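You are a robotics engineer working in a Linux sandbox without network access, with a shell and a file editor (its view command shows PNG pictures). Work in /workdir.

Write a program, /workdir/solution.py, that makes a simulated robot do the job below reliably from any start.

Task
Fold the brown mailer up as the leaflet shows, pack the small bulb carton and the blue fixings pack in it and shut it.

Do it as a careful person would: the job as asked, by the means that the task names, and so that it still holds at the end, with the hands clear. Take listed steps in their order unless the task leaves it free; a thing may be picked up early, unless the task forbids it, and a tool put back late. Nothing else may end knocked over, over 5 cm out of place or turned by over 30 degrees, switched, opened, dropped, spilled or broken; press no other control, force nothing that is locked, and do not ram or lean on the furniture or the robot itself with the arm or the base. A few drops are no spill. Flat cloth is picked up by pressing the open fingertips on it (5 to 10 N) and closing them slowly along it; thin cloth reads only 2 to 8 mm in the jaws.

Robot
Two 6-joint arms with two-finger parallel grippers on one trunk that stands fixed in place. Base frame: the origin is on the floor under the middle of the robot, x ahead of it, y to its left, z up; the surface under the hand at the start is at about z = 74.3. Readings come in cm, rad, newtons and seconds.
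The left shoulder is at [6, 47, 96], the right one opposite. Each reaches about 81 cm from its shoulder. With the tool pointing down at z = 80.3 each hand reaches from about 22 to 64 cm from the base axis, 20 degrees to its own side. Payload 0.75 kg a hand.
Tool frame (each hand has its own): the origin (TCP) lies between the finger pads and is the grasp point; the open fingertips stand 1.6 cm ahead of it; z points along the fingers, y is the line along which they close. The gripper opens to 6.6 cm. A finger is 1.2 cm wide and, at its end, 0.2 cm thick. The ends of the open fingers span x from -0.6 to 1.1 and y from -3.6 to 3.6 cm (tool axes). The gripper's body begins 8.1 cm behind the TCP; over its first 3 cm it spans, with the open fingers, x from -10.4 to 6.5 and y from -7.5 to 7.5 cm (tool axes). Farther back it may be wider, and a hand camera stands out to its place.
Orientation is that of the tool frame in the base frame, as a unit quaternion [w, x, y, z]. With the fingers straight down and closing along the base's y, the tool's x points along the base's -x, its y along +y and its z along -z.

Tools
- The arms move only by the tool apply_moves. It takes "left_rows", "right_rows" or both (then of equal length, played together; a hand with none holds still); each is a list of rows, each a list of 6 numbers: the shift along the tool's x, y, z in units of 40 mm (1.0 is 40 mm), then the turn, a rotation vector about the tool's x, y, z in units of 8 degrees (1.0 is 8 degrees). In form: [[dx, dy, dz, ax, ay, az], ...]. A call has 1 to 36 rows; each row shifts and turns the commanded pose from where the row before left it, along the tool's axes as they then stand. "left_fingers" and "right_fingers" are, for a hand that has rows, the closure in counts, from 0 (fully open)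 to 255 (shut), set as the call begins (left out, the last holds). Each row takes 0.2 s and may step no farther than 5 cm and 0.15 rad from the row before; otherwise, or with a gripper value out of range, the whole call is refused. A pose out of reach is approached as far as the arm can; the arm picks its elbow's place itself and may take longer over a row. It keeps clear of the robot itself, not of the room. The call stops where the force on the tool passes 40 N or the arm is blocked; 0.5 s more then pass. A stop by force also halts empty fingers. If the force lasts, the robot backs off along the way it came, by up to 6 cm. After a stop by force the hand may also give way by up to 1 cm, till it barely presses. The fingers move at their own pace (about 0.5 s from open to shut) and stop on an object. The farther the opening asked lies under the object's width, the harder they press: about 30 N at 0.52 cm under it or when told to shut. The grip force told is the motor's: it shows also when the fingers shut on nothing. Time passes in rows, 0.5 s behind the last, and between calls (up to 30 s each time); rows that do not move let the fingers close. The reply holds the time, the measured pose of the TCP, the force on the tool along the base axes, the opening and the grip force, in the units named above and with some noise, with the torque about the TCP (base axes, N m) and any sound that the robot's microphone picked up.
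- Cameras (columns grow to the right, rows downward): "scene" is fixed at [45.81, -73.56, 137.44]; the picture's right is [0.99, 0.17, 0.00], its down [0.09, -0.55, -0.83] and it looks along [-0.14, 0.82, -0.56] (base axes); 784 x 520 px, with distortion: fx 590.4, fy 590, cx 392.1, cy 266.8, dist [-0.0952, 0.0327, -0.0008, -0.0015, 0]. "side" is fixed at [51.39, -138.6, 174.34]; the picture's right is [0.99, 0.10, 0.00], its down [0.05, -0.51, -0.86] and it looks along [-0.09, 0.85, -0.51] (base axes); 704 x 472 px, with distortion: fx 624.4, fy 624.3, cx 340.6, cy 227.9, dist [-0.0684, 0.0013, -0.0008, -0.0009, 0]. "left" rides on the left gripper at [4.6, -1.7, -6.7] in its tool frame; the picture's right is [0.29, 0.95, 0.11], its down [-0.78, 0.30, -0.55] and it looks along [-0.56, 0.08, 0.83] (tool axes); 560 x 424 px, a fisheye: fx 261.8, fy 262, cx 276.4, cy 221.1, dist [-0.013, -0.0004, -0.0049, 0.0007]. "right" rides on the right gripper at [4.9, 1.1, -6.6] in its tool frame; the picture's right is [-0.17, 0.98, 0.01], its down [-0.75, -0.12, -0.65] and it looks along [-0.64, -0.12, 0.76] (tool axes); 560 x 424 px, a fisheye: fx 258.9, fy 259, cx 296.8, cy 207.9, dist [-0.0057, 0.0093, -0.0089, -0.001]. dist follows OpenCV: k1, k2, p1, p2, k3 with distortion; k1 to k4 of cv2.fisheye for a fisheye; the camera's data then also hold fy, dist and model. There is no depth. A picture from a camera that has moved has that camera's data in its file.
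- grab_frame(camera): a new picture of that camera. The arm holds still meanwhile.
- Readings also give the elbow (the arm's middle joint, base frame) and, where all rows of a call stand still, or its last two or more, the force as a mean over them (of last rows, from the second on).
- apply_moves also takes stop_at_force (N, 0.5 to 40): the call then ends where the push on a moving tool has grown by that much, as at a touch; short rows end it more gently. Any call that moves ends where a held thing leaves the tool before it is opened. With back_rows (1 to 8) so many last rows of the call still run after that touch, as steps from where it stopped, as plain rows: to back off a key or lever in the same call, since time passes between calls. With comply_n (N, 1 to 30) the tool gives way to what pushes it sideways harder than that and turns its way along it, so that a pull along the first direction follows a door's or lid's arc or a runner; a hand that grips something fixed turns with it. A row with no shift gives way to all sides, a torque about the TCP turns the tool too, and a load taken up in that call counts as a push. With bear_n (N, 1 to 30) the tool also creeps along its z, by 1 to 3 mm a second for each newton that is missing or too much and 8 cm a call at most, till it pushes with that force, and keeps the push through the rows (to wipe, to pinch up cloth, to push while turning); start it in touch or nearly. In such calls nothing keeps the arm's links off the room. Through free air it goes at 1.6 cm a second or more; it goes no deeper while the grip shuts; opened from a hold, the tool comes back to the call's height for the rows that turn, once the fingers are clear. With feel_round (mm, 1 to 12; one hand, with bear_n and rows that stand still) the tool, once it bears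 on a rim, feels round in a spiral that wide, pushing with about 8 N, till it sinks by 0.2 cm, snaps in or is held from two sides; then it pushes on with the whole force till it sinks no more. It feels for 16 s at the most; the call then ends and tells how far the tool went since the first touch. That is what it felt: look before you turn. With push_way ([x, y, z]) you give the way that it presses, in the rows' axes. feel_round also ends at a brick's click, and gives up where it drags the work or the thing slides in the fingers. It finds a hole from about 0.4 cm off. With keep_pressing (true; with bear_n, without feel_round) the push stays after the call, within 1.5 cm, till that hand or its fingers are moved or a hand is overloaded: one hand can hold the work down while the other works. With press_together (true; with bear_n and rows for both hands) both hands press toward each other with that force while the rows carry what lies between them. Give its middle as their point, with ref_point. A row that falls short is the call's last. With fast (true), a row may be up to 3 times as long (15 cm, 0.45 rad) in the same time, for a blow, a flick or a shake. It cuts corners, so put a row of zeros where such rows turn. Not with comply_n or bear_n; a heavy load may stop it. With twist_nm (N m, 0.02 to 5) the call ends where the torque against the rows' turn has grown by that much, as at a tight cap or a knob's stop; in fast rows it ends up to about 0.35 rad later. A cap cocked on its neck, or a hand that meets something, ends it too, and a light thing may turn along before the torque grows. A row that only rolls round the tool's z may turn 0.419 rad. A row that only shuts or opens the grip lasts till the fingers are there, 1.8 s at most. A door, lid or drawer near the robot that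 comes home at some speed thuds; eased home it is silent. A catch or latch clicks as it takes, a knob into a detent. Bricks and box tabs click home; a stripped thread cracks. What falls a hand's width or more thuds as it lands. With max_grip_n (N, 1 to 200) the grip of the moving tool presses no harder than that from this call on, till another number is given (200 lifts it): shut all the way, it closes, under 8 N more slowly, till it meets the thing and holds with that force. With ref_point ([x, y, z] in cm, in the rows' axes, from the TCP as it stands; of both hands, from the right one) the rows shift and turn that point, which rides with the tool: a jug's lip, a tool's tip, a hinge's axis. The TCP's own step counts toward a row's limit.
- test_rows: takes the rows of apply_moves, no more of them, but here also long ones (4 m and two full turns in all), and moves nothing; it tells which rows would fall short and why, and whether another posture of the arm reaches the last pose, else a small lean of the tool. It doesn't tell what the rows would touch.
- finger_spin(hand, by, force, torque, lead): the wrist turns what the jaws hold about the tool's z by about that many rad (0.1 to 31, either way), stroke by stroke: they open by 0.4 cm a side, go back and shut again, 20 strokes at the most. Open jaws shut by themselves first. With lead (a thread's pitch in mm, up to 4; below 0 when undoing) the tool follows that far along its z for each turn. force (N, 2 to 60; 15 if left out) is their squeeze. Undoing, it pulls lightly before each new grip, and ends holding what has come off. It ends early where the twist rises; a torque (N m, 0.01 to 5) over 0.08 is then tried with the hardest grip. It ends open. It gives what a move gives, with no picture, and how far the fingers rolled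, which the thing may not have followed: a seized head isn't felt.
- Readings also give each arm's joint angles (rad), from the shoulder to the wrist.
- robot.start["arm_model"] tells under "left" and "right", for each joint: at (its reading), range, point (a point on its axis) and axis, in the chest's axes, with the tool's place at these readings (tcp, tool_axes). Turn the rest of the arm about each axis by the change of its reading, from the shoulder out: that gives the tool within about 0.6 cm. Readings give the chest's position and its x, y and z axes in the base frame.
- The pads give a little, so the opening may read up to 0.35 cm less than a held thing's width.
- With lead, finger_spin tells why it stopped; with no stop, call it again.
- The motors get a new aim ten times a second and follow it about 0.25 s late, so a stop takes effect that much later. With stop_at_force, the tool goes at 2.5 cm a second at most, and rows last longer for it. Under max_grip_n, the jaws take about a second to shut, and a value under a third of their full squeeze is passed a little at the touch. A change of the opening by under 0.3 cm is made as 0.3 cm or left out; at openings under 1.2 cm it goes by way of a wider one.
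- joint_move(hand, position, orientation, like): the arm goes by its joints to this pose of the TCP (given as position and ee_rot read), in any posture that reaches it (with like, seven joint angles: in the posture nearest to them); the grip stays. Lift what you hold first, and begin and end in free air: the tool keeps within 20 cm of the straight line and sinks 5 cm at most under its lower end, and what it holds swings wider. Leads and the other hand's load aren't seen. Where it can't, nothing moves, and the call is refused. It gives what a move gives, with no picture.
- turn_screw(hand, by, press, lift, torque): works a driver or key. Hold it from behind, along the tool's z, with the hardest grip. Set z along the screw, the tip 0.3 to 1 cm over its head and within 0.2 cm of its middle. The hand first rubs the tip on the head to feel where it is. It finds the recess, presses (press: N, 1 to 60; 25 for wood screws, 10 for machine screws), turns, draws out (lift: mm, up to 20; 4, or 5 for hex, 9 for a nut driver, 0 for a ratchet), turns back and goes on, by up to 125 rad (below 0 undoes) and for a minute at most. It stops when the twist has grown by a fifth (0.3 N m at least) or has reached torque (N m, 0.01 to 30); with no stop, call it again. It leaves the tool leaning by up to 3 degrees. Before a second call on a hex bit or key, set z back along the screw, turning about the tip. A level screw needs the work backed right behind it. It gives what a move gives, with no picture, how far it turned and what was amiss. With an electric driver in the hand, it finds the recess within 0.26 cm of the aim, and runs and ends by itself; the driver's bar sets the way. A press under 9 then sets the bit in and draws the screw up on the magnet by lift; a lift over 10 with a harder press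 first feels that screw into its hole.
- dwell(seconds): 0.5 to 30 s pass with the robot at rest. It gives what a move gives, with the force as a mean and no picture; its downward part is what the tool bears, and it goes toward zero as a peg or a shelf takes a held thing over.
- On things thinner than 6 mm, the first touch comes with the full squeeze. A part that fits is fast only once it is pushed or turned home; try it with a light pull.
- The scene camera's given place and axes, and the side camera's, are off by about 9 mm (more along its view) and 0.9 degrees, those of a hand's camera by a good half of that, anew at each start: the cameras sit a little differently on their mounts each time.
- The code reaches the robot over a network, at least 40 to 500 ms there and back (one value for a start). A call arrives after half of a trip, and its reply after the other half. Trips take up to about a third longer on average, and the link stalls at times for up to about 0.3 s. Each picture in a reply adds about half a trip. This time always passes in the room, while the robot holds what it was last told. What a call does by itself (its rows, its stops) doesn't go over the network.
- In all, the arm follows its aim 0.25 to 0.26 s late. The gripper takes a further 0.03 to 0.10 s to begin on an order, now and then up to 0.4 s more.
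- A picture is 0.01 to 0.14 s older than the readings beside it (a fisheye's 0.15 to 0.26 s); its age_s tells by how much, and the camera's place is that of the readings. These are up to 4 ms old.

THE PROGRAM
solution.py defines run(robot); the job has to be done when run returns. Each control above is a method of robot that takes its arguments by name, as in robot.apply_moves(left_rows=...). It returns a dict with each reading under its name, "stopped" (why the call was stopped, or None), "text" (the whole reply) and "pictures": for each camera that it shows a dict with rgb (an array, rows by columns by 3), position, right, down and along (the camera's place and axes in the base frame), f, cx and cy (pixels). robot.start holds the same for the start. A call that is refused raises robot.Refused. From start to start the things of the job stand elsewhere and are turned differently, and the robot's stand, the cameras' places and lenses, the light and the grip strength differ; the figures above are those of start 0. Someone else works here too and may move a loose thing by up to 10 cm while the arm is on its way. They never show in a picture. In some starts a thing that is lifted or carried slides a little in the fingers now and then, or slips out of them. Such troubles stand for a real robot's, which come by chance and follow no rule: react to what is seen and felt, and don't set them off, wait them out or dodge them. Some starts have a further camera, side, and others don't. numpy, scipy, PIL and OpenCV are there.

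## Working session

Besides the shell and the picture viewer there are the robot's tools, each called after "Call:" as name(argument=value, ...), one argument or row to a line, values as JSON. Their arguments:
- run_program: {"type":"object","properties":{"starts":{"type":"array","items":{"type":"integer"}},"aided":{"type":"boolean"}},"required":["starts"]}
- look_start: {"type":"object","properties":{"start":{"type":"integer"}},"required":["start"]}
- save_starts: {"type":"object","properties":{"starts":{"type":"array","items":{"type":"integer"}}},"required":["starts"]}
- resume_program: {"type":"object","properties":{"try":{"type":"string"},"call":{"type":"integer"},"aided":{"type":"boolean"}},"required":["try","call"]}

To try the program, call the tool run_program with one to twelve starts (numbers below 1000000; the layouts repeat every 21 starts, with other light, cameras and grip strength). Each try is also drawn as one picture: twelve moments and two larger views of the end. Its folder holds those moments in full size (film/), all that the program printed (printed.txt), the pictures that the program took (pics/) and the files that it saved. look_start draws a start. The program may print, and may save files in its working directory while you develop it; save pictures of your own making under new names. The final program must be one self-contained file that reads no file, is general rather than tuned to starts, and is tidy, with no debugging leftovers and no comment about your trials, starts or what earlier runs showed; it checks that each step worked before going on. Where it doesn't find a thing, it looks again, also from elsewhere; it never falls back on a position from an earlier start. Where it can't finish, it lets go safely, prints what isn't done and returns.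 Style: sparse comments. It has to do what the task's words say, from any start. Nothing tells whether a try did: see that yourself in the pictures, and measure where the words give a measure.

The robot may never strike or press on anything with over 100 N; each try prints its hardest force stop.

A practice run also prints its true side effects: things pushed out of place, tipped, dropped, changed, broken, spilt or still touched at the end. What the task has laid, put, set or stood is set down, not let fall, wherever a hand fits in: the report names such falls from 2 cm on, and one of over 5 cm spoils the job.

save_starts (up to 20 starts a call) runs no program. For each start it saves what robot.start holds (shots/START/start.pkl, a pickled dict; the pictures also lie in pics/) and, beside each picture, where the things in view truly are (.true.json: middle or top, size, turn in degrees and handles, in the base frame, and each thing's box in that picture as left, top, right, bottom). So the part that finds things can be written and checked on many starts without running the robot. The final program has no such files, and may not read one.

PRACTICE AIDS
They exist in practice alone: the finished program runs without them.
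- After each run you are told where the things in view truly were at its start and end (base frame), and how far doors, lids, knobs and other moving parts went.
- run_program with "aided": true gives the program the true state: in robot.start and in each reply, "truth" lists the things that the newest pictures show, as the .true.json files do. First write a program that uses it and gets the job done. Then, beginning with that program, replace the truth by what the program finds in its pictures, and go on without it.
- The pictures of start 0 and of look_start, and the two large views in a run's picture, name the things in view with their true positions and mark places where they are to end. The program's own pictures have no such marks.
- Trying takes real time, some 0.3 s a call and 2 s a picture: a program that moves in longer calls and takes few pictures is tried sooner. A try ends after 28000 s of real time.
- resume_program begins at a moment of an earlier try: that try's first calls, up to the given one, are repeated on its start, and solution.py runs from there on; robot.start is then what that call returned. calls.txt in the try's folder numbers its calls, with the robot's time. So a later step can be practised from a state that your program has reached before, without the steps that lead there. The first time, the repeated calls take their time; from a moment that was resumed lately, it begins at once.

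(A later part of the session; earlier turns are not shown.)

```bash
cd /workdir && cat src/30_vision.py src/35_track.py
```

```text
# Seeing

GROUND = np.stack(np.meshgrid(np.arange(-10, 90, 0.5), np.arange(-70, 70, 0.5), [0], indexing="ij"), -1)[:, :, 0]


class Picture:
    """A hand camera's picture. Once balanced, its tint is -0.25 on the table and 0.25 on the card."""

    def __init__(self, data):
        self.rgb = cv2.GaussianBlur(np.asarray(data["rgb"], np.float32), (0, 0), 0.7) + 4
        self.chroma = np.log(self.rgb[..., ::2] / self.rgb[..., 1:2])
        self.light = self.rgb.max(2)
        u, _, vt = np.linalg.svd(np.array([data["right"], data["down"], data["along"]], float).T)
        self.T = pose(u @ vt, data["position"])
        self.f = np.array([data["f"], data.get("fy", data["f"])], float)
        self.c = np.array([data["cx"], data["cy"]], float)
        self.k = np.asarray(data["dist"], float)
        self.q = self.tint = self.blue = self.cool = self.brown = self.blind = self.shade = self.dark = None

    def balance(self, arm):
        table, card, light, corners = arm.palette
        blind = corners.astype(np.uint8)
        for finger in self.project(finger_points(arm.opening), arm.mount).reshape(2, 4, -1, 2):
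            for k in range(16):
                cv2.fillConvexPoly(blind, cv2.convexHull(finger[:, k:k + 2].reshape(-1, 2).astype(np.int32)), 1)
        self.blind = grown(blind, 7)
        share = (self.chroma[..., 0] - table[0]) / (card - table)[0]
        self.tint = share / 2 - 0.25
        self.blue = self.chroma[..., 1] - table[1] - np.clip(share, 0, 1.5) * (card - table)[1]
        self.cool = (self.chroma - table) @ (-1, 1)
        self.shade = self.light / light
        self.dark = self.shade < 0.36
        self.brown = np.clip(np.min([4 * self.tint, 0.85 - 5 * self.blue, 3.2 - 4 * self.tint], 0), -1, 1)

    def hide(self, points):
        """Marks the pixels behind something that spans these points as blind."""
        hull = cv2.convexHull(self.project(points).astype(np.int32))
        self.blind = self.blind | grown(cv2.fillConvexPoly(np.zeros(self.blind.shape, np.uint8), hull, 1), 4)

    def covered(self, M, angles):
        """The pixels that show the mailer."""
        mask = np.zeros(self.light.shape, np.uint8)
        for name, T in fold(angles).items():
            cv2.fillPoly(mask, [self.project(apply(M @ T, RIMS[name][0])).astype(np.int32)], 1)
        return mask

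    def stretch(self, angle):
        s, k = np.minimum(angle * angle, 1.7), self.k
        return 1 + s * (k[0] + s * (k[1] + s * (k[2] + s * k[3])))

    def project(self, points, T=None):
        local = apply(inv(self.T if T is None else T), points)
        r = np.maximum(np.hypot(local[..., 0], local[..., 1]), 1e-9)
        angle = np.arctan2(r, local[..., 2])
        return local[..., :2] * (angle * self.stretch(angle) / r)[..., None] * self.f + self.c

    def rays(self, px):
        flat = (px - self.c) / self.f
        angle = seen = np.linalg.norm(flat, axis=-1, keepdims=True)
        for _ in range(4):
            angle = seen / self.stretch(angle)
        return np.concatenate([unit(flat) * np.sin(angle), np.cos(angle)], -1) @ self.T[:3, :3].T

    def meet(self, rays, height):
        """Where rays from the camera come down to a height."""
        return self.T[:2, 3] + rays[:, :2] * (height - self.T[2, 3]) / np.minimum(rays[:, 2:], -0.01)


def sample(image, px):
    return map_coordinates(image, [px[..., 1], px[..., 0]], order=1, cval=0)


def learn_palette(pictures, height):
    """One camera's colours of the table and the card, their brightness, and the pixels that never see."""
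    near = GROUND[(abs(GROUND[..., 0] - 39) < 11) & (abs(GROUND[..., 1]) < 32)] + height * Z
    values = np.vstack([np.transpose([sample(image, p.project(near)) for image in (*cv2.split(p.chroma), p.light)])
                        for p in pictures])
    values = values[values[:, 2] > 70]
    cut = np.percentile(values[:, 0], [15, 85]).mean()
    for _ in range(5):
        table, card = np.median(values[values[:, 0] < cut], 0), np.median(values[values[:, 0] >= cut], 0)
        cut = (table + card)[0] / 2
    return table[:2], card[:2], table[2], np.max([p.light for p in pictures], 0) < 0.4 * table[2]


def grown(mask, by):
    disc = cv2.getStructuringElement(cv2.MORPH_ELLIPSE, (2 * abs(by) + 1,) * 2)
    return (cv2.dilate if by > 0 else cv2.erode)(mask.astype(np.uint8), disc) > 0


def nudged(T, x):
    return T @ pose(rotation(x[:3]), x[3:])


def crossing(profiles):
    """Where each profile passes from its first value to its last, in samples."""
    left = (profiles - profiles[:, -1:]) / (profiles[:, :1] - profiles[:, -1:] + 1e-6)
    return np.clip(left, 0, 1).sum(1) - 0.5


def search_lines(picture, T, points, along, reach):
    px = picture.project(points, T)
    d = picture.project(points + 0.02 * along, T) - px
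    normals = unit(np.c_[-d[:, 1], d[:, 0]])
    steps = np.arange(-reach - 4, reach + 4.1, 0.5)
    return px[:, None] + normals[:, None] * steps[None, :, None], normals, steps


def best_steps(lines, normals, values, score, least):
    """Sub-pixel place of the best scoring step on each search line."""
    k, i = score.argmax(1), np.arange(len(score))
    fine = 0.5 * crossing(values[i[:, None], k[:, None] + np.arange(3, 14)])
    return lines[i, k + 3] + normals * fine[:, None], normals, score[i, k] > least


def finger_edges(picture, T, points, along, reach):
    lines, normals, _ = search_lines(picture, T, points, along, reach)
    light = sample(picture.light, lines)
    score = (light[:, 10:-6] - light[:, 6:-10]) / (light[:, 4:-12] + 15)
    return best_steps(lines, normals, light, score, 0.15)


def table_edges(picture, T, points, along, reach):
    """Edges from brown card to green table."""
    lines, normals, steps = search_lines(picture, T, points, along, reach)
    tint, light = sample(picture.tint, lines), sample(picture.light, lines)
    inner, outer = tint[:, :-16], tint[:, 16:]
    ok = (inner > 0.03) & (outer < 0) & (inner - outer > 0.27) & (light[:, :-16] > 60)
    ok &= light[:, 16:] > 0.45 * light[:, :-16]
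    score = (tint[:, 6:-10] - tint[:, 10:-6]) * ok * (1 - 0.3 * np.abs(steps[8:-8]) / reach)
    return best_steps(lines, normals, tint, score, 0.07)


def fit_camera(picture, T, points, along, find_edges, reaches, spread):
    """The camera pose that lays known edges on the picture, its information and its support."""
    x, information, support = np.zeros(6), np.zeros((6, 6)), 0
    for reach in reaches:
        px, normals, ok = find_edges(picture, nudged(T, x), points, along, reach)

        def misfit(y):
            return np.r_[((picture.project(points, nudged(T, y)) - px) * normals).sum(1)[ok], y / spread]

        fit = least_squares(misfit, x, loss="cauchy", f_scale=reach / 4, x_scale=spread, max_nfev=12)
        x, information = fit.x, fit.jac[:-6].T @ fit.jac[:-6]
        support = (np.abs(fit.fun[:-6]) < 1).sum()
    return nudged(T, x), information, support


def finger_outline(opening):
    corners = np.array([(1.11, 1.45, -3), (0.49, 0.18, 0), (0.49, 0, 0), (-0.49, 0, 0), (-1.53, 0.28, -3)])
    points, along = [], []
    for s in (1, -1):
        c = (corners + Y * opening / 2) * [1, s, 1]
        for a, b, count in ((c[0], c[1], 14), (c[2], c[3], 6), (c[3], c[4], 14)):
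            points += [a + (b - a) * t for t in np.linspace(0, 1, count + 2)[1:-1]]
            along += [s * unit(b - a)] * count
    return np.array(points), np.array(along)


def blank_outline():
    edge = [(p, d) for name in PANELS for p, d in zip(*RIMS[name])
            if all(depth_in(other, p + 0.6 * d) < -0.35 for other in PANELS)
            and not (abs(p[1]) > 21.2 and 1.6 < abs(p[0]) < 4.05)]
    return np.array([p for p, _ in edge]), np.array([d for _, d in edge])


BLANK_EDGE, BLANK_OUT = blank_outline()


def camera_over_blank(picture, T, reaches):
    """The camera's pose in the frame of the flat blank, from a guess at it."""
    facing = ((T[:3, 3] - BLANK_EDGE) * BLANK_OUT).sum(1) > 0
    points = BLANK_EDGE + np.outer(np.where(facing, -0.5, 0.5) * CARD, Z)
    return fit_camera(picture, T, points, np.cross(Z, BLANK_OUT), table_edges, reaches,
                      np.repeat([0.03, 0.7], 3))


def find_blank(pictures, height):
    """Rough pose of the flat blank, by matching its shape to the brown seen on the table."""
    brown = np.zeros(GROUND.shape[:2], np.float32)
    for picture in pictures:
        px = picture.project(GROUND + height * Z)
        tint, light = sample(picture.tint, px), sample(picture.light, px)
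        brown += (light > 70) * (((tint > 0.07) & (tint < 0.55)) * 1.0 - (tint < -0.05))
    best = (-np.inf, None)
    for yaw in rad(np.arange(-180, 180, 3)):
        shape = np.zeros((129, 129), np.float32)
        for outline in OUTLINES.values():
            corners = (outline @ rotation(Z * yaw)[:2, :2].T)[:, ::-1] * 2 + 64
            cv2.fillPoly(shape, [np.round(corners).astype(np.int32)], 1.0)
        shape = 2 * shape - cv2.dilate(shape, np.ones((13, 13), np.uint8))
        _, score, _, (j, i) = cv2.minMaxLoc(cv2.matchTemplate(brown, shape, cv2.TM_CCORR))
        if score > best[0]:
            best = (score, flat_pose(*GROUND[i + 64, j + 64, :2], height, yaw))
    return best[1]


def calibrate(arms, pictures, M):
    """Joint offsets, camera mounts and the blank's pose, from views of the flat blank."""
    mount_spread = np.repeat([0.006, 0.5], 3)
    given = {hand: arm.mount for hand, arm in arms.items()}

    def weight(information, floor):
        spread = np.linalg.inv(information + 1e-3 * np.eye(6)) * 0.5 + np.diag(np.repeat(floor, 3) ** 2)
        return np.linalg.cholesky(np.linalg.inv(spread)).T

    def error(seen, T):
        return seen[1] @ np.r_[turn_between(seen[0], T), apply(inv(seen[0]), T[:3, 3])]

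    def adopt(x):
        for (hand, arm), part in zip(arms.items(), x[4:].reshape(-1, 12)):
            arm.offset, arm.mount = 0.03 * part[:6], nudged(given[hand], part[6:] * mount_spread)
        return M @ flat_pose(*x[:3], 0.05 * x[3])

    def camera(arm, picture):
        return chain(arm.hand, picture.q + arm.offset)[0] @ arm.mount

    def misfit(x):
        back = inv(adopt(x))
        return np.concatenate([x[4:], *[error(seen, arms[hand].mount) for hand, seen in mounts.items()],
                               *[error(seen, back @ camera(arm, picture)) for arm, picture, seen in views]])

    mounts = {}
    for hand, arm in arms.items():
        fits = [fit_camera(picture, arm.mount, *finger_outline(arm.opening), finger_edges,
                           (30, 20, 10, 5, 3), mount_spread) for picture in pictures[hand]]
        fits = sorted(fits, key=lambda fit: -fit[2])[:5]
        middle = np.median([fit[0][:3, 3] for fit in fits], 0)
        T, information, _ = min(fits, key=lambda fit: np.linalg.norm(fit[0][:3, 3] - middle))
        mounts[hand] = (T, weight(information, [0.004, 0.02]))
    x, views = np.zeros(4 + 12 * len(arms)), []
    for reaches in ((30, 30, 20, 12, 8, 5, 3), (15, 8, 5, 3), (5, 3)):
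        x = least_squares(misfit, x, loss="soft_l1", f_scale=2.0, max_nfev=30).x
        back, views = inv(adopt(x)), []
        for hand, arm in arms.items():
            for picture in pictures[hand]:
                T, information, support = camera_over_blank(picture, back @ camera(arm, picture), reaches)
                if support >= 40:
                    views.append((arm, picture, (T, weight(information, [0.002, 0.05]))))
    fit = least_squares(misfit, x, loss="soft_l1", f_scale=2.0, max_nfev=30)
    found = adopt(fit.x)
    for hand, arm in arms.items():
        for picture in pictures[hand]:
            picture.T = camera(arm, picture)
    enough = all(sum(view[0] is arm for view in views) >= 4 for arm in arms.values())
    return found, enough and np.median(np.abs(fit.fun)) < 2
# Following the mailer as it is folded

def panel_map():
    """The number of the panel at each square mm of the blank."""
    numbers = np.full((600, 600), -1, np.int32)
    for k, outline in enumerate(OUTLINES.values()):
        cv2.fillPoly(numbers, [np.round(10 * outline[:, ::-1] + 300).astype(np.int32)], k)
    return numbers


PANEL_AT = panel_map()
RIM, RIM_OUT = map(np.vstack, zip(*RIMS.values()))
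RIM_PANEL = np.repeat(np.arange(len(PANELS)), [len(points) for points, _ in RIMS.values()])


def stance(M, x):
    """Poses of all panels for a state: a turn and a shift away from M, and the crease angles."""
    return nudged(M, x[:6]) @ np.array(list(fold(dict(zip(CREASES, x[6:]))).values()))


def carried(frames, points):
    return np.einsum("nij,nj->ni", frames[:, :3, :3], points) + frames[:, :3, 3]


def depths(picture, frames, px):
    """How far the nearest panel is at each pixel."""
    rays, nearest = picture.rays(px), np.full(len(px), np.inf)
    for k, T in enumerate(frames):
        eye, ways = apply(inv(T), picture.T[:3, 3]), rays @ T[:3, :3]
        far = (CARD / 2 - eye[2]) / (ways[:, 2] + 1e-9)
        u, v = np.clip(10 * (eye + far[:, None] * ways)[:, :2] + 300.5, 0, 599).astype(int).T
        nearest = np.where((far > 0) & (PANEL_AT[u, v] == k), np.minimum(nearest, far), nearest)
    return nearest


def contour(picture, frames):
    """The rim as the camera sees it: points, pixels, outward normals, and the free depth behind (0 if hidden)."""
    own = frames[RIM_PANEL]
    eye = np.array([apply(inv(T), picture.T[:3, 3]) for T in frames])[RIM_PANEL] - RIM
    points = RIM - np.outer(np.sign(eye[:, 2] * (eye * RIM_OUT).sum(1)), CARD / 2 * Z)
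    middle, px, ahead = [picture.project(carried(own, p)) for p in (RIM, points, points + 0.05 * np.cross(Z, RIM_OUT))]
    normals = unit((ahead - px)[:, ::-1] * (-1, 1)) * np.sign(eye[:, 2:])
    far = np.linalg.norm(eye, axis=1)
    seen = (depths(picture, frames, middle) > far - 0.5) & (sample(~picture.blind * 1.0, px) > 0.9)
    behind = np.minimum(depths(picture, frames, px + normals), depths(picture, frames, px + 5 * normals)) - far
    return points, px, normals, np.where(seen, behind, 0)


def card_borders(picture, px, normals, reach):
    """Where the brown ends along each normal."""
    steps = np.arange(-reach - 4, reach + 4.1, 0.5)
    lines = px[:, None] + normals[:, None] * steps[:, None]
    brown, clear = sample(picture.brown, lines), sample(~picture.blind * 1.0, lines) > 0.9
    ok = (brown[:, 2:-14] > 0.15) & (brown[:, 14:-2] < 0) & clear[:, :-16] & clear[:, 16:]
    score = (brown[:, 5:-11] - brown[:, 11:-5]) * ok * (1 - 0.6 * np.abs(steps[8:-8]) / reach)
    return best_steps(lines, normals, brown, score, 0.12)


def overlap(pictures, frames):
    """Brown less other pixels that the panels cover, in pictures a third of the size."""
    points, total = carried(frames[RIM_PANEL[::2]], RIM[::2]), 0.0
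    for picture, brown in pictures:
        mask = np.zeros(brown.shape, np.uint8)
        px = np.round((picture.project(points) - 1) * 16 / 3).astype(np.int32)
        for k in range(len(PANELS)):
            cv2.fillPoly(mask, [px[RIM_PANEL[::2] == k]], 1, shift=4)
        total += np.vdot(mask, brown)
    return total


def rough_state(pictures, M, x, steps):
    """Climbs from a state to the one nearby whose panels cover the brown best."""
    small = [(p, cv2.resize(np.clip(2 * p.brown - 0.3, -1, 1) * ~p.blind, None, fx=1 / 3, fy=1 / 3,
                            interpolation=cv2.INTER_AREA)) for p in pictures]
    best = overlap(small, stance(M, x))
    for scale in 4, 2, 1, 0.5:
        for _ in range(6):
            before = best
            for step in np.diag(scale * steps)[steps > 0]:
                for trial in x + step, x - step:
                    score = overlap(small, stance(M, trial))
                    if score > best + 12:
                        best, x = score, trial
            if best == before:
                break
    return x


def fine_state(pictures, M, start, spread):
    """Lays the model's outline on the borders of the brown; also gives the share of it that was found."""
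    x = start
    for reach in 20, 12, 8, 6, 4:
        frames = stance(M, x)
        trials = [stance(M, x + step) for step in np.diag(0.01 * spread)]
        slopes, gaps, count = [], [], 1
        for picture, own in zip(pictures, np.eye(len(pictures))):
            points, px, normals, behind = contour(picture, frames)
            free = np.flatnonzero(np.isinf(behind))
            found, _, ok = card_borders(picture, px[free], normals[free], reach)
            k, count = free[ok], count + len(free)
            moved = picture.project(np.array([carried(T[RIM_PANEL[k]], points[k]) for T in trials]))
            camera_error = np.kron(own, np.c_[0.7 * normals[k], np.full(len(k), 0.5)])
            slopes.append(np.c_[100 * ((moved - px[k]) * normals[k]).sum(2).T, camera_error])
            gaps.append(((found[ok] - px[k]) * normals[k]).sum(1))
        slopes, gaps = np.vstack(slopes), np.concatenate(gaps)
        change, prior = np.zeros(slopes.shape[1]), np.r_[(start - x) / spread, np.zeros(3 * len(pictures))]
        for scale in np.array([1, 0.5, 0.25, 0.25]) * reach:
            weighted = slopes.T * 0.2 / (1 + ((gaps - slopes @ change) / scale) ** 2)
            change = np.linalg.solve(weighted @ slopes + np.eye(len(change)), weighted @ gaps + prior)
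        x = x + change[:len(x)] * spread
    return np.sum(np.abs(gaps - slopes @ change) < 2) / count, x


def raised_angle(pictures, M, x, name):
    """A raised ear or front wall has only card behind it, so it is found by the change of brightness at its rim."""
    def contrast(angle):
        frames, total = stance(M, np.r_[x[:5 + number], angle, x[6 + number:]]), 0.0
        for picture in pictures:
            _, px, normals, behind = contour(picture, frames)
            k = free & (behind > 0.3)
            out, within = [sample(picture.light, px[k] + by * normals[k]) + 1 for by in (1.5, -1.5)]
            total += (np.minimum(abs(np.log(out / within)), 0.15) - 0.03).sum() / np.sqrt(k.sum() + 5)
        return total

    number, (_, crease, axis, _) = list(PANELS).index(name), PANELS[name]
    free = (RIM_PANEL == number) & ((RIM - (*crease, 0)) @ np.cross(Z, axis) > 0.3)
    return max(range(26, 116, 2), key=contrast) - 1.0


def follow(pictures, M, angles, expected):
    """Share of the outline found, pose and crease angles, after a step that should have changed some of these."""
    changed = np.array([name in expected for name in CREASES])
    loose = [6 if "ear" in name and angles[name] < 30 else 2 for name in CREASES]
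    spread = np.r_[0.005, 0.005, 0.2, 3, 3, 0.07, np.where(changed, 15, loose)]
    steps = np.r_[0, 0, 0.05, 0.8, 0.8, 0, 6.0 * changed]
    hoped, old = [np.r_[np.zeros(6), [state[name] for name in CREASES]] for state in ({**angles, **expected}, angles)]
    starts = [hoped] + [rough_state(pictures, M, x, steps) for x in [hoped, old][:1 + changed.any()]]
    fits = [fine_state(pictures, M, x, spread) for x in starts]
    share, x = max(fits, key=lambda fit: fit[0] + 0.015 * (fit is fits[0]))
    found = dict(zip(CREASES, x[6:]))
    for name in expected:
        if "ear" in name and found[name] > 25 or name == "front" and found[name] > 60:
            found[name] = raised_angle(pictures, M, x, name)
    return share, levelled(nudged(M, x[:6]), M[2, 3]), found
```

```bash
cd /workdir && cat src/33_items.py src/40_rig.py
```

```text
# The things to pack

CARTON, PACK = "small bulb carton", "blue fixings pack"
SIZES = {CARTON: np.array([7.2, 3.2, 3.2]), PACK: np.array([6.6, 4.2, 1.8])}
CORNERS = np.array([(x, y, z) for x in (-0.5, 0.5) for y in (-0.5, 0.5) for z in (-0.5, 0.5)])
COMPASS = np.array([np.cos(rad(np.arange(0, 360, 10))), np.sin(rad(np.arange(0, 360, 10)))])


def fit_block(picture, rays, size, floor):
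    """Misfit, pose and size of a block on the floor whose outline these rays graze."""
    outline = picture.meet(rays, floor + size[2])
    reach = (outline @ COMPASS).max(0)

    def block(x):
        sides = size * (1 + 0.05 * np.r_[x[3:], x[3:].mean()])
        return flat_pose(x[0], x[1], floor + sides[2] / 2, x[2]), sides

    def misfit(x):
        T, sides = block(x)
        corners = picture.meet(apply(T, CORNERS * sides) - picture.T[:3, 3], floor + size[2])
        return np.r_[(corners @ COMPASS).max(0) - reach, 0.25 * x[3:]]

    fits = [least_squares(misfit, [*outline.mean(0), yaw, 0, 0], max_nfev=15) for yaw in rad([0, 60, 120])]
    fit = min(fits, key=lambda fit: fit.cost)
    return np.sqrt(np.mean(fit.fun ** 2)), *block(fit.x)


def sightings(picture, name, floor, mailer):
    """(misfit, pose, size) for each patch of the picture that looks like the named thing."""
    orange = np.maximum(picture.tint - 0.25, 0) * (picture.shade > 0.6)
    odd = np.where(grown(mailer, 8), 2 * np.maximum(picture.blue, 0) + orange > 0.25,
                   (abs(picture.blue) > 0.11) | (picture.tint > -0.1) | picture.dark)
    odd = grown(grown(grown(odd & ~picture.blind, 2), -5), 3)
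    count, labels = cv2.connectedComponents(odd.astype(np.uint8))
    for patch in (labels == k for k in range(1, count)):
        if (np.percentile(picture.cool[patch], [5, 95]).sum() > 0) != (name == PACK) or picture.dark[patch].mean() > 0.6:
            continue
        rays = picture.rays(cv2.convexHull(cv2.findNonZero(patch.astype(np.uint8)))[:, 0])
        if rays[:, 2].max() < -0.35:
            fits = [fit_block(picture, rays, SIZES[name][order], floor) for order in ([0, 1, 2], [0, 2, 1], [1, 2, 0])]
            yield min(((misfit + 0.06 * k, T, size) for k, (misfit, T, size) in enumerate(fits)), key=lambda fit: fit[0])


def table_room(pictures, M, items):
    """How far each ground point is from the table's edge and from things that are not part of the job."""
    free = np.zeros(GROUND.shape[:2], np.uint8)
    for picture in pictures:
        green = (abs(picture.tint + 0.27) < 0.15) & (abs(picture.blue) < 0.11) & ~picture.dark & ~picture.blind
        free |= sample(grown(green, -1).astype(np.float32), picture.project(GROUND + M[2, 3] * Z)) > 0.5
    for outline in OUTLINES.values():
        corners = (outline @ M[:2, :2].T + M[:2, 3] - GROUND[0, 0, :2]) * 2
        cv2.fillPoly(free, [np.round(corners[:, ::-1]).astype(np.int32)], 1)
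    for T, size in items.values():
        free |= np.all(abs(apply(inv(T), GROUND)[..., :2]) < size[:2] / 2 + 1, -1)
    return cv2.distanceTransform(grown(grown(free, 4), -4).astype(np.uint8), cv2.DIST_L2, 5) / 2


def room_at(room, points):
    return sample(room, (points[..., :2] - GROUND[0, 0, :2])[..., ::-1] * 2)
# Moving

FARTHEST = 64.0


class Rig:
    """Both arms, what is known of the mailer, and moves that keep clear of it."""

    def __init__(self, robot):
        self.robot = robot
        self.arms = {hand: Arm(hand, robot.start) for hand in SIDE}
        for hand, arm in self.arms.items():
            arm.mount = inv(arm.pose) @ Picture(robot.start["pictures"][hand]).T
            arm.sent = pose(tool(0, 0, 180), apply(arm.pose, -TIP) + 0.65 * Z)
        self.M = flat_pose(35, 0, 74.3, 0)
        self.angles = dict.fromkeys(CREASES, 0.0)
        self.items = {}
        self.load = None
        self.clicks = 0

    def note(self, reply):
        for arm in self.arms.values():
            arm.read(reply)
        self.clicks += reply["text"].count("click")

    def wait(self, seconds):
        self.note(self.robot.dwell(seconds=float(np.clip(seconds, 0.5, 30))))

    def look(self, hand):
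        arm, other = self.arms[hand], self.arms[OTHER[hand]]
        picture = Picture(self.robot.grab_frame(camera=hand)["pictures"][hand])
        picture.T, picture.q = arm.pose @ arm.mount, arm.q
        if arm.palette:
            picture.balance(arm)
        if other.push.any():
            for part in np.split(hand_points(other.hand, other.pose, other.opening), [len(BODY_POINTS)]):
                picture.hide(part)
        return picture

    def play(self, tracks, grip=None, **options):
        """Sends one row for each (pose, push) of the tracks; False if the robot cut them short harmlessly."""
        for hand, width in (grip or {}).items():
            self.arms[hand].width = width
            options[hand + "_fingers"] = int(round(255 * (1 - np.clip(width / WIDE, 0, 1))))
        for first in range(0, max(map(len, tracks.values())), 36):
            rows = {hand + "_rows": [self.arms[hand].row(*point) for point in track[first:first + 36]]
                    for hand, track in tracks.items()}
            reply = self.robot.apply_moves(**rows, **options)
            self.note(reply)
            if reply["stopped"] or "out of reach" in reply["text"]:
                for hand, arm in self.arms.items():
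                    held = arm.goal, arm.push
                    if hand in tracks or reply["stopped"]:
                        arm.resync(reply["stopped"])
                    if hand not in tracks and reply["stopped"] and held[1].any():
                        self.note(self.robot.apply_moves(**{hand + "_rows": [arm.row(*held)]}))
                if reply["stopped"] and (self.load or "left the tool" not in reply["stopped"]):
                    raise Stuck(reply["stopped"])
                return False
        return True

    def move(self, hand, path, push=(0, 0, 0), step=1.0, grip=None, **options):
        """Goes through the poses in straight lines while the push changes evenly to the one given."""
        arm = self.arms[hand]
        poses = [arm.goal]
        for T in np.reshape(path, (-1, 4, 4)):
            last = poses[-1]
            count = int(max(np.linalg.norm(T[:3, 3] - last[:3, 3]) / step,
                            np.linalg.norm(turn_between(last, T)) / 0.1)) + 1
            poses += [blend(last, T, (k + 1) / count) for k in range(count)]
        poses += poses[-1:] * int(np.linalg.norm(np.subtract(push, arm.push)) / 4 + 2 - len(poses))
        pushes = np.linspace(arm.push, push, len(poses))
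        return self.play({hand: list(zip(poses, pushes))[1:]}, None if grip is None else {hand: grip}, **options)

    def approach(self, hand, T, within=0.13):
        """Goes to T through free air, and again the same way for as long as the hand lands off it."""
        arm = self.arms[hand]
        path, origin = [T, T], arm.goal
        for _ in range(4):
            self.move(hand, path, step=0.6)
            if np.linalg.norm((arm.pose - T)[:3, 3] * (1, 1, 0.5)) < within:
                break
            arm.correct()
            path = [origin, origin, T, T]

    def sweep(self, routes, grip=None):
        """Moves hands along routes of joint angles."""
        tracks = {}
        for hand, route in routes.items():
            route = [joints(hand, self.arms[hand].goal), *route]
            tracks[hand] = []
            for a, b in zip(route, route[1:]):
                way = [chain(hand, q)[0] for q in np.linspace(a, b, 9)]
                pace = max(max(np.linalg.norm(B[:3, 3] - A[:3, 3]) / 3, np.linalg.norm(turn_between(A, B)) / 0.13)
                           for A, B in zip(way, way[1:]))
                count = int(max(8 * pace, np.abs(b - a).max() / 0.2)) + 2
                tracks[hand] += [(chain(hand, q)[0], np.zeros(3)) for q in np.linspace(a, b, count)[1:]]
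        length = max(map(len, tracks.values())) + 2
        return self.play({hand: track + track[-1:] * (length - len(track)) for hand, track in tracks.items()}, grip)

    def obstacles(self, hand):
        other = self.arms[OTHER[hand]]
        things = [apply(T, box_points(np.c_[-size, size] / 2)) for T, size in self.items.values()]
        return np.vstack([apply(self.M, card_points(self.angles)), *things,
                          hand_points(other.hand, other.pose, other.opening)])

    def clearance(self, hand, T, opening, obstacles):
        own = hand_points(hand, T, opening)
        return np.array([body_distance(hand, T, obstacles), finger_distance(T, opening, obstacles),
                         box_distance(own, PLATFORM).min(), own[:, 2].min() - self.M[2, 3],
                         FARTHEST - own[:, 0].max()])

    def route(self, hand, T, margin=1.5):
        """A short list of joint angles that leads to T and keeps the hand clear of everything."""
        arm, obstacles = self.arms[hand], self.obstacles(hand)
        start, end = joints(hand, arm.goal), joints(hand, T)
        scale = np.array([55, 50, 35, 15, 22, 10])

        def room(q):
            return self.clearance(hand, chain(hand, q)[0], arm.opening, obstacles)

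        ends = [(q, room(q)) for q in (start, end)]

        def free(a, b):
            count = int(np.linalg.norm((b - a) * scale) / 1.2) + 2
            for q in np.linspace(a, b, count)[np.argsort(np.arange(count) % 4, kind="stable")]:
                least = np.minimum(*[had - 0.15 + 0.1 * np.linalg.norm((q - e) * scale) for e, had in ends])
                if np.any(room(q) < np.minimum(least, margin)):
                    return False
            return True

        if free(start, end):
            return [end]
        random = np.random.default_rng(0)
        trees = [[[start]], [[end]]]
        for attempt in range(1500):
            tree, facing = trees[attempt % 2], trees[1 - attempt % 2]
            branch = tree[random.integers(len(tree))]
            last = chain(hand, branch[-1])[0]
            away = random.uniform(0, 5) * Z - random.uniform(0, 5) * last[:3, 2] + random.normal(0, 2.5, 3)
            q = joints(hand, shifted(last, away))
            q[3:] += random.uniform(0, 0.6) * random.integers(2) * (facing[0][0] - q)[3:]
            if joint_room(q) < min(0, joint_room(branch[-1])) or not free(branch[-1], q):
                continue
            tree.append(branch + [q])
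            nearest = min(facing, key=lambda way: np.linalg.norm((way[-1] - q) * scale) - 3 * len(way))
            if free(q, nearest[-1]):
                way = (tree[-1] + nearest[::-1])[::1 if attempt % 2 == 0 else -1]
                for k in range(len(way) - 2, 0, -1):
                    if free(way[k - 1], way[k + 1]):
                        del way[k]
                return way[1:]
        raise Stuck(f"the {hand} hand finds no clear way")

    def travel(self, hand, T, grip=None):
        arm = self.arms[hand]
        arm.trim = np.zeros(6)
        if grip is not None and abs(grip - arm.width) > 0.05:
            obstacles, here = self.obstacles(hand), arm.goal
            for _ in range(7):
                if all(finger_distance(here, w, obstacles) > 1 for w in np.linspace(arm.opening, grip, 4)):
                    break
                here = shifted(here, -here[:3, 2])
            if here is not arm.goal:
                self.move(hand, here)
            self.move(hand, here, grip=grip)
        if not self.sweep({hand: self.route(hand, T)}) and np.linalg.norm((arm.pose - T)[:3, 3]) > 1.5:
            raise Stuck(f"the {hand} hand was stopped on its way")
        if np.linalg.norm((arm.pose - T)[:3, 3]) > 0.7:
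            arm.resync()
            self.move(hand, [T, T])
```

```bash
cd /workdir && sed -n 1,380p src/50_job.py
```

```text
# The job

SURVEY = [(36, -22, 22, 0, 0, -170), (47, -14, 11, 10, -10, -30), (28, -19, 11, 30, 15, -50),
          (29, -10, 10, 25, 5, 140), (41, -8, 13, -25, 50, 70), (37, -23, 10, -20, 35, -160),
          (37, -20, 9, -30, 50, -60), (33, -24, 14, 5, 15, -110)]

WORK_ZONES = np.array([[(18, 70), (-24.5, 28)], [(33, 41), (-31.5, 34)], [(33, 51), (0, 34)]])
FOOTHOLD = np.vstack([BLANK_EDGE[BLANK_EDGE[:, 0] > -4.5, :2], [(21, 15), (21, 19), (21, 23)]])
TOP_VIEW = pose(tool(0, 10, -140), (-5.6, -6.5, 20.5))
SIDE_VIEW = pose(tool(0, 26, -90), (2, -21, 18))
LOW_VIEW = pose(tool(0, 38, -90), (0, -24, 11))
OVER_WALL = 8.0
Load = namedtuple("Load", "hand name grasp place size")

# Pries: panel, its width, pin inside and along the crease, heading, lean, squeeze, the angle that stays.
PRY_INNER = ("inner", 5.43, 0.4, 0, 180, 27, 8, 10)
PRY_EAR = ("back_ear", 4.76, 1.4, 7.7, 180, 27, 8, 14)
PRY_FRONT = ("front", 5.7, 0.45, -6, -90, 25, 10, 11)

# Strokes: panel, opening, finger, last force, seconds held, and rows of angle, point on the blank, attitude.
EAR_UP = ("back_ear", 3.5, -1, 0, 0, [(0, 7.7, -12.6, 0, 40, 180), (50, 7.7, -12.45, 0, 40, 180)])
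BACK = ("back", 0, 0, 3.5, 18, [(40, 14.3, -7.8, -22, 68, -114), (70, 13.3, -7.8, -21, 68, -115),
                                (100, 13.2, -7.8, -20, 68, -116), (153, 13, -7.8, -15, 50, -118)])
FRONT = ("front", 4.5, 1, 5, 10, [(0, -10, 5.7, 38, 0, -90), (150, -10.2, 5.7, 40, 0, -90)])
BACK_EAR = ("back_ear", 0, 0, 1.5, 10, [(0, 6.4, -12.8, -2, 41, 49), (70, 6.5, -12.7, 2, 42, 1),
                                        (156, 7.2, -12.6, 16, 48, -27)])
FRONT_EAR = ("front_ear", 0, 0, 1.5, 10, [(-30, -6.4, -12.8, 0, 44, -122), (0, -6.4, -12.8, 7, 47, -138),
                                          (70, -6.4, -12.7, 7, 45, -167), (153, -6.7, -12.6, -2, 43, -206)])


class Job(Rig):
    def __init__(self, robot):
        super().__init__(robot)
        self.station, self.bench = None, 36.6

    def tour(self, rise):
        """Pictures of the table from many sides, with both hands moving as mirror images."""
        pictures = {hand: [] for hand in SIDE}
        for x, y, z, *attitude in SURVEY:
            q = joints("right", pose(tool(*attitude), (x, y, self.M[2, 3] + z + rise)))
            routes = {}
            for hand, arm in self.arms.items():
                halfway = chain(hand, (q + joints(hand, arm.goal)) / 2)[0]
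                routes[hand] = [joints(hand, shifted(halfway, (0, 7 * SIDE[hand], 3))), q]
            self.sweep(routes)
            for hand in SIDE:
                pictures[hand].append(self.look(hand))
        for hand, arm in self.arms.items():
            arm.palette = learn_palette(pictures[hand], self.M[2, 3])
            for picture in pictures[hand]:
                picture.balance(arm)
        return pictures

    def survey(self):
        """Finds the flat blank and calibrates both arms on it."""
        mounts = {hand: arm.mount for hand, arm in self.arms.items()}
        for rise in 0, 2, 4:
            pictures = self.tour(rise)
            both = pictures["left"] + pictures["right"]
            M, good = calibrate(self.arms, pictures, find_blank(both, self.M[2, 3]))
            if good:
                self.M = M
                return both
            for hand, arm in self.arms.items():
                arm.offset, arm.mount = np.zeros(6), mounts[hand]
        raise Stuck("the flat mailer was not found")

    def scan(self, hand, x=35):
        for y, lean in (16, 8), (25, -10), (38, -12):
            self.travel(hand, sided(hand, pose(tool(0, lean, -90), (x, -y, self.M[2, 3] + 24))), WIDE)
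            yield self.look(hand)

    def spot(self, name, pictures):
        """Takes over the best sighting of a thing, if there is a good one."""
        seen = [fit for picture in pictures
                for fit in sightings(picture, name, self.M[2, 3], picture.covered(self.M, self.angles)) if fit[0] < 0.33]
        if seen:
            self.items[name] = min(seen, key=lambda fit: fit[0])[1:]
        return bool(seen)

    def find(self, name, pictures):
        """Finds a thing in these pictures, or else by looking over the whole table."""
        for x in 35, 44, 27:
            if self.spot(name, pictures):
                return
            pictures = [picture for hand in SIDE for picture in self.views(hand) + list(self.scan(hand, x))]
        if not self.spot(name, pictures):
            raise Stuck(f"the {name} was not found")

    def make_room(self):
        """Chooses where to fold, moves the things to pack out of the hands' way, and slides the blank there."""
        pictures = self.survey()
        scans = [picture for hand in SIDE for picture in self.scan(hand)]
        for name in SIZES:
            if not self.spot(name, scans):
                self.find(name, pictures)
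        room = table_room(pictures + scans, self.M, self.items)

        def cramped(place):
            lack = np.maximum(1.5 - room_at(room, FOOTHOLD + place), 0)
            return 20 * lack.max() + 60 * lack.mean() + np.linalg.norm(np.subtract(place, (33, 3)))

        self.station = min(((x, y) for x in np.arange(29.5, 36.1, 0.5) for y in range(1, 7)), key=cramped)
        goal = flat_pose(*self.station, 0, 0)
        swept = np.vstack([apply(blend(self.M, goal, t), BLANK_EDGE[::3]) for t in np.linspace(0, 1, 7)])
        spots = GROUND[(abs(GROUND[..., 0] - 37) < 12) & (abs(abs(GROUND[..., 1]) - 37) < 12)][:, :2]

        def in_way(points):
            gap = np.minimum(box_distance(points[:, None], WORK_ZONES).min(1), cdist(points, swept[:, :2]).min(1) - 1)
            return np.maximum(4.3 - gap, 0)

        for name in SIZES:
            for _ in range(3):
                here = self.items[name][0][:2, 3]
                if in_way(here[None]) > 0.8:
                    cost = 20 * (in_way(spots) + np.maximum(4.5 - room_at(room, spots), 0)) + cdist([here], spots)[0]
                    self.handle(name, self.put_aside, spots[np.argmin(cost + 1e3 * (spots[:, 1] * here[1] < 0))])
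        self.bench += np.clip(2 - room_at(room, np.array([(self.bench - 4, -8.5), (self.bench - 4, 10)])).min(), 0, 1)
        self.observe("left")
        self.place("left", *self.station)

    def at(self, hand, R, point, lead=(0, 0, 0)):
        """The hand's pose that puts its own point lead at a point of the mailer's frame."""
        return self.M @ sided(hand, pose(R, np.asarray(point, float) - R @ lead))

    def press(self, hand, T, force, opening):
        self.travel(hand, shifted(T, 2.2 * Z), opening)
        self.move(hand, [shifted(T, 0.8 * Z)] * 2, step=0.6)
        self.arms[hand].correct()
        self.move(hand, T, step=0.5)
        self.move(hand, T, push=-force * Z)

    def hold(self, hand, u, force):
        """Holds the mailer down by its flat side wall."""
        T = self.at(hand, tool(0, 43, -90), (u, -13.7, CARD), 0.49 * X)
        too_near = max(2.4 - box_distance(hand_points(hand, T, WIDE), PLATFORM).min(), 0)
        self.press(hand, shifted(T, too_near * self.M[:3, 0]), force, 4.4)

    def let_go(self, hand):
        T = self.arms[hand].goal
        self.move(hand, shifted(T, 0.2 * Z), step=0.1)
        self.move(hand, shifted(T, 2 * Z))

    def park(self, hand, view=SIDE_VIEW):
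        x, y, z = self.M[:3, 3]
        self.travel(hand, shifted(sided(hand, view), (np.clip(x, 31, 43), np.clip(y, -3, 5), z)), WIDE)

    def views(self, hand, *more):
        """Pictures of the mailer from several sides; free hands end up parked."""
        other, pictures = OTHER[hand], []
        if not self.arms[other].push.any():
            self.park(other)
            pictures.append(self.look(other))
        for view in TOP_VIEW, *more, SIDE_VIEW:
            self.park(hand, view)
            pictures.append(self.look(hand))
        return pictures

    def observe(self, hand, **expected):
        """Sees how the mailer stands after a step that should have left some creases at these angles."""
        expected = {named(hand, name): angle for name, angle in expected.items()}
        before, self.angles = self.angles, {**self.angles, **expected}
        fits = [follow(self.views(hand), self.M, before, expected)]
        if fits[0][0] < 0.72:
            pictures = self.views(hand, LOW_VIEW)
            walls = {name: self.angles[name] for name in ("front", "back", "lid", "left outer", "right outer")}
            fits = [follow(pictures, self.M, before, {**loose, **expected}) for loose in ({}, walls)]
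        share, M, angles = max(fits, key=lambda fit: fit[0])
        if share < 0.55:
            raise Stuck("the mailer is no longer recognised")
        self.M, self.angles = M, angles

    def withdraw(self, hand):
        """Puts back or lets go of whatever the hand has, and backs it away."""
        arm = self.arms[hand]
        if self.load and self.load.hand == hand:
            self.wait(1.5)
            if arm.opening > self.load.size[1] - 0.9:
                above = shifted(self.load.grasp, OVER_WALL * Z)
                self.move(hand, shifted(arm.goal, (above - arm.goal)[2, 3] * Z))
                self.travel(hand, above)
                self.set_down(hand, self.load.grasp, 1)
            self.load = None
        T = arm.pose
        self.move(hand, [T] * 3, grip=min(arm.opening + 1.5, WIDE), max_grip_n=200)
        self.move(hand, shifted(T, 2 * Z - 4 * T[:3, 2]))

    def until(self, hand, panel, wanted, step, *arguments, least=None):
        """Repeats a step till a panel stays folded that far, or at least as far as the next steps need."""
        crease = named(hand, panel)
        for _ in range(3):
            if self.angles[crease] >= wanted:
                return
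            try:
                step(hand, *arguments)
            except Stuck:
                self.withdraw(hand)
                self.observe(hand, **{panel: wanted})
        if self.angles[crease] < (least or wanted):
            raise Stuck(f"the {crease} panel does not stay folded")

    def slide(self, goal):
        """Pins both side walls with the fingertips and moves the mailer along the table."""
        def pinned(hand, M):
            point = apply(M, pins[hand])
            R = tool(np.clip(1.5 * (point[0] - 36), -18, 8), 30, -90)
            return shifted(sided(hand, pose(R, R @ X * -0.49)), point)

        pins, tracks = {}, {}
        for hand, side in SIDE.items():
            pins[hand] = np.array([0, 13.5 * side, CARD])
            if self.angles["back"] < 20:
                pins[hand][:2] = np.clip(36 - apply(self.M, pins[hand])[0], -3, 4.2), 12 * side
            self.press(hand, pinned(hand, self.M), 8, 0)
            count = int(np.linalg.norm((goal - self.M)[:2, 3]) + 14 * abs(turn_between(self.M, goal)[2])) + 3
            way = [pinned(hand, blend(self.M, goal, t)) for t in np.linspace(0, 1.12, count)]
            tracks[hand] = [(B, 3 * unit((B - A)[:3, 3]) - 8 * Z) for A, B in zip(way, way[1:])]
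        self.play(tracks)
        self.M = goal
        self.play({hand: [(shifted(arm.goal, 0.2 * Z), arm.push * k) for k in (0.6, 0.3, 0)] for hand, arm in self.arms.items()})
        self.play({hand: [(shifted(arm.goal, k * Z), arm.push) for k in (1, 2)] for hand, arm in self.arms.items()})

    def place(self, hand, x, y):
        goal = flat_pose(x, y, self.M[2, 3], 0)
        for slack in 1, 1, 1, 1, 1.5, 2:
            if max(np.linalg.norm((self.M - goal)[:2, 3]) / 1.2, abs(turn_between(self.M, goal)[2]) / rad(5)) < slack:
                return
            self.slide(goal)
            self.observe(hand)
        raise Stuck("the mailer does not slide into place")

    def frame(self, hand, panel, **angles):
        """A panel's pose, as if on the right side, with some creases set to other angles."""
        angles = {**self.angles, **{named(hand, name): angle for name, angle in angles.items()}}
        return sided(hand, fold(angles)[named(hand, panel)])

    def pry(self, hand, how):
        """Pins the card inside a crease with one finger and tips the panel up by its edge with the other."""
        panel, radius, inside, along, heading, lean, squeeze, stays = how
        _, point, axis, _ = PANELS[named("right", panel)]
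        out, angle = np.cross(Z, axis), rad(max(self.angles[named(hand, panel)], 0))
        pivot = [*point, CARD] + along * np.abs(axis) - inside * out
        R = tool(0, 0, heading)
        depth = radius * np.sin(angle)

        def held(angle, slack=0.0):
            x, z = inside + radius * np.cos(angle), radius * np.sin(angle) - CARD
            tilt = np.arctan2(z, x) - np.arcsin(depth / np.hypot(x, z))
            width = np.sqrt(x * x + z * z - depth ** 2) + slack
            return self.at(hand, rotation(axis * tilt) @ R, pivot, -Y * np.sign(R[:, 1] @ out) * width / 2), tilt

        arm, start, press = self.arms[hand], held(angle, 0.43)[0], -(6 + 1.5 * squeeze) * Z
        width, inward = inside + radius * np.cos(angle), unit((held(angle)[0] - start)[:3, 3])
        self.travel(hand, shifted(start, (2.3 + depth) * Z), width + 0.43)
        self.approach(hand, shifted(start, (0.6 + depth) * Z))
        self.move(hand, start, step=0.4)
        self.move(hand, start, push=-9 * Z)
        self.move(hand, [held(angle)[0]] * 2, push=2.5 * inward - 9 * Z)
        self.move(hand, [held(angle)[0]] * 3, push=arm.push, grip=width - 0.15)
        self.move(hand, [held(angle)[0]] * 6, push=press, grip=0, max_grip_n=squeeze)
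        angles = angle + np.r_[np.arange(0, 0.06, 0.012), np.arange(0.08, 1.5, 0.05)]
        self.move(hand, [T for T, tilt in map(held, angles) if tilt < rad(lean)], push=press)
        self.wait(3)
        stays *= arm.opening > 4
        self.move(hand, [arm.goal] * 3 + [shifted(arm.goal, 0.3 * Z)], grip=arm.opening + 0.1)
        self.move(hand, [arm.goal] * 2 + [shifted(arm.goal, -(2.3 + depth) * arm.goal[:3, 2])], grip=WIDE, max_grip_n=200)
        self.observe(hand, **{panel: stays})

    def touch(self, hand, panel, point, R, opening=0.0, finger=0, gap=0.0, **angles):
        """The pose in which a finger (or both, if shut) bears on a panel's outer face, and the way it pushes."""
        T, lead = self.frame(hand, panel, **angles), finger * opening / 2 * Y
        own = finger_points(opening, 0.2)
        own = (own[own[:, 1] * finger >= 0] - lead) @ R.T @ T[:3, :3] + (*point, 0)
        under = [name for name in PANELS if depth_in(name, point) > -0.6]
        tip = apply(T, (*point, -max(p[2] for p in own for name in under if depth_in(name, p) > 0)))
        if tip[2] < 0.25:
            tip += R[:, 2] * (0.25 - tip[2]) / R[2, 2]
        return self.at(hand, R, tip - gap * unit(T[:3, 2] * (1, 1, 0)), lead), (self.M @ sided(hand, T))[:3, 2]

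    def insist(self, hand, within=0.45):
        """Makes up for the give of the arm under a load."""
        arm = self.arms[hand]
        for _ in range(3):
            if np.linalg.norm((arm.pose - arm.goal)[:3, 3]) > within:
                arm.correct(0.04)
                self.move(hand, [arm.goal] * 2, push=arm.push)

    def bend(self, hand, stroke, last=None):
        """Folds a panel with a fingertip and lets it spring back."""
        panel, opening, finger, force, seconds, keys = stroke

        def contact(angle, gap=0.0):
            u, v, *attitude = between(keys, angle)
            return self.touch(hand, panel, (u, v), tool(*attitude), opening, finger, gap, **{panel: angle})

        first = self.angles[named(hand, panel)]
        last, seconds = (last, 0.5) if last else (keys[-1][0], seconds)
        low = contact(first)[1][2] > 0.9
        ready = contact(first, 1.9 if low else 1.0)[0]
        self.travel(hand, shifted(ready, 2 * Z if low else -3 * ready[:3, 2]), opening)
        self.approach(hand, ready, 0.15 if low else 0.4)
        self.move(hand, contact(first)[0], step=0.5)
        angles = np.linspace(first, last, int(abs(last - first) / 5) + 2)
        shares = np.interp(angles, (first, keys[-1][0]), (0.2, 1))
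        self.play({hand: [(T, way * force * share) for (T, way), share in zip(map(contact, angles), shares)]})
        if seconds:
            self.insist(hand)
            self.wait(seconds)
            self.arms[hand].trim *= 0.3
            self.move(hand, [contact(*key)[0] for key in np.linspace((last, 0), (77, 0.8), 10)[1:]], step=1.5)
            ears = {f"{side} {panel} ear": -10 for side in SIDE if self.angles.get(f"{side} {panel} ear", 90) < 30}
            self.observe(hand, **{panel: 88}, **ears)

    def lift_back(self, hand):
        """Lifts the back wall and the lid half way, by an ear."""
        other = OTHER[hand]

        def fork(wall, ear, radius, past, slant, aside=0.0):
            T = self.frame(hand, "back ear", back=wall, back_ear=ear)
            R = T[:3, :3] @ axes_from(rotation(Z * rad(slant)) @ Y, -X)
            return self.at(hand, R, apply(T, (5.4 + radius, -8.99 - past, CARD / 2 + aside)))

        self.until(hand, "back_ear", 8, self.pry, PRY_EAR, least=5)
        self.hold(other, -2.3, 10)
        self.bend(hand, EAR_UP)
        self.move(hand, fork(0, 50, 3, 2, 30, 1.4), step=0.6)
        self.move(hand, fork(0, 50, 3, 1.8, 30, 0.4), step=0.4, grip=1.3)
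        self.move(hand, [fork(0, 50, 3, 1.8, 30)] * 4, grip=0)
        self.let_go(other)
        self.park(other)
        self.move(hand, [fork(wall, np.interp(wall, (15, 70, 90), (50, 10, -3)), 3, 1.8, 30) for wall in range(10, 101, 10)])
        self.move(hand, [fork(wall, 0, 3.3, 1.8, 30) for wall in range(90, 50, -8)])
        self.move(hand, [fork(56, 0, 3.3, 1.8, 30)] * 3, grip=2.2)
        self.move(hand, fork(56, 0, 3.3, 7, 30))
        self.observe(hand, back=43, back_ear=8)

    def raise_back(self, hand):
        self.until(hand, "back", 30, self.lift_back)
        self.hold(OTHER[hand], -2.3, 18)
        self.until(hand, "back", 85, self.bend, BACK, least=76)
        self.let_go(OTHER[hand])

    def raise_front(self, hand):
        self.until(hand, "front", 6.5, self.pry, PRY_FRONT, least=4.5)
        self.hold(OTHER[hand], 2.3, 20)
        self.until(hand, "front", 80, self.bend, FRONT, least=72)

    def fold_ears(self, hand):
        for stroke in BACK_EAR, FRONT_EAR:
            self.until(hand, stroke[0], 82, self.bend, stroke, least=60)

    def clamp_front(self, hand, v=-3.8, lean=35, height=3.0, upright=88, tilt=0):
        """Takes the front wall between the fingers, sets it upright and bears down on it."""
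        def fork(angle, tilt=0.0, away=0.0):
            R = self.frame(hand, "front", front=angle - tilt)[:3, :3] @ axes_from(rotation(Z * rad(lean)) @ X, -Y)
            wall = self.frame(hand, "front", front=min(angle, 90))
            return self.at(hand, R, apply(wall, (-5.4 - height - away, v - away * np.tan(rad(lean)), CARD / 2 + tilt / 30)))

        for _ in range(3):
            angle = self.angles["front"]
            self.travel(hand, fork(angle, tilt, 7.3 - height), 2.8)
            self.move(hand, fork(angle, tilt))
            self.move(hand, [fork(a) for a in np.linspace(angle, upright, 4)], grip=1.2)
            self.move(hand, [fork(upright)] * 4, grip=0)
            if 0.08 < self.arms[hand].opening < 0.7:
                self.angles["front"] = 88
                return self.move(hand, fork(upright), push=-8 * Z)
            self.unclamp(hand)
            self.observe(hand)
        raise Stuck("the front wall could not be taken")

    def straighten_back(self, hand):
        if self.angles["back"] < 86:
            self.bend(hand, BACK, last=93)

    def raise_side(self, hand):
        """Scoops the side wall up. If only its upper part comes, the ears are in its way and are folded further."""
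        def under(outer, gap=0.0):
            depth, lean = between([(0, 1.2, 40), (40, 1.8, 40), (90, 2.5, 22)], outer)
            return self.touch(hand, "inner", (0, depth - 21.25), tool(0, lean, 180), 3.5, -1, gap,
```

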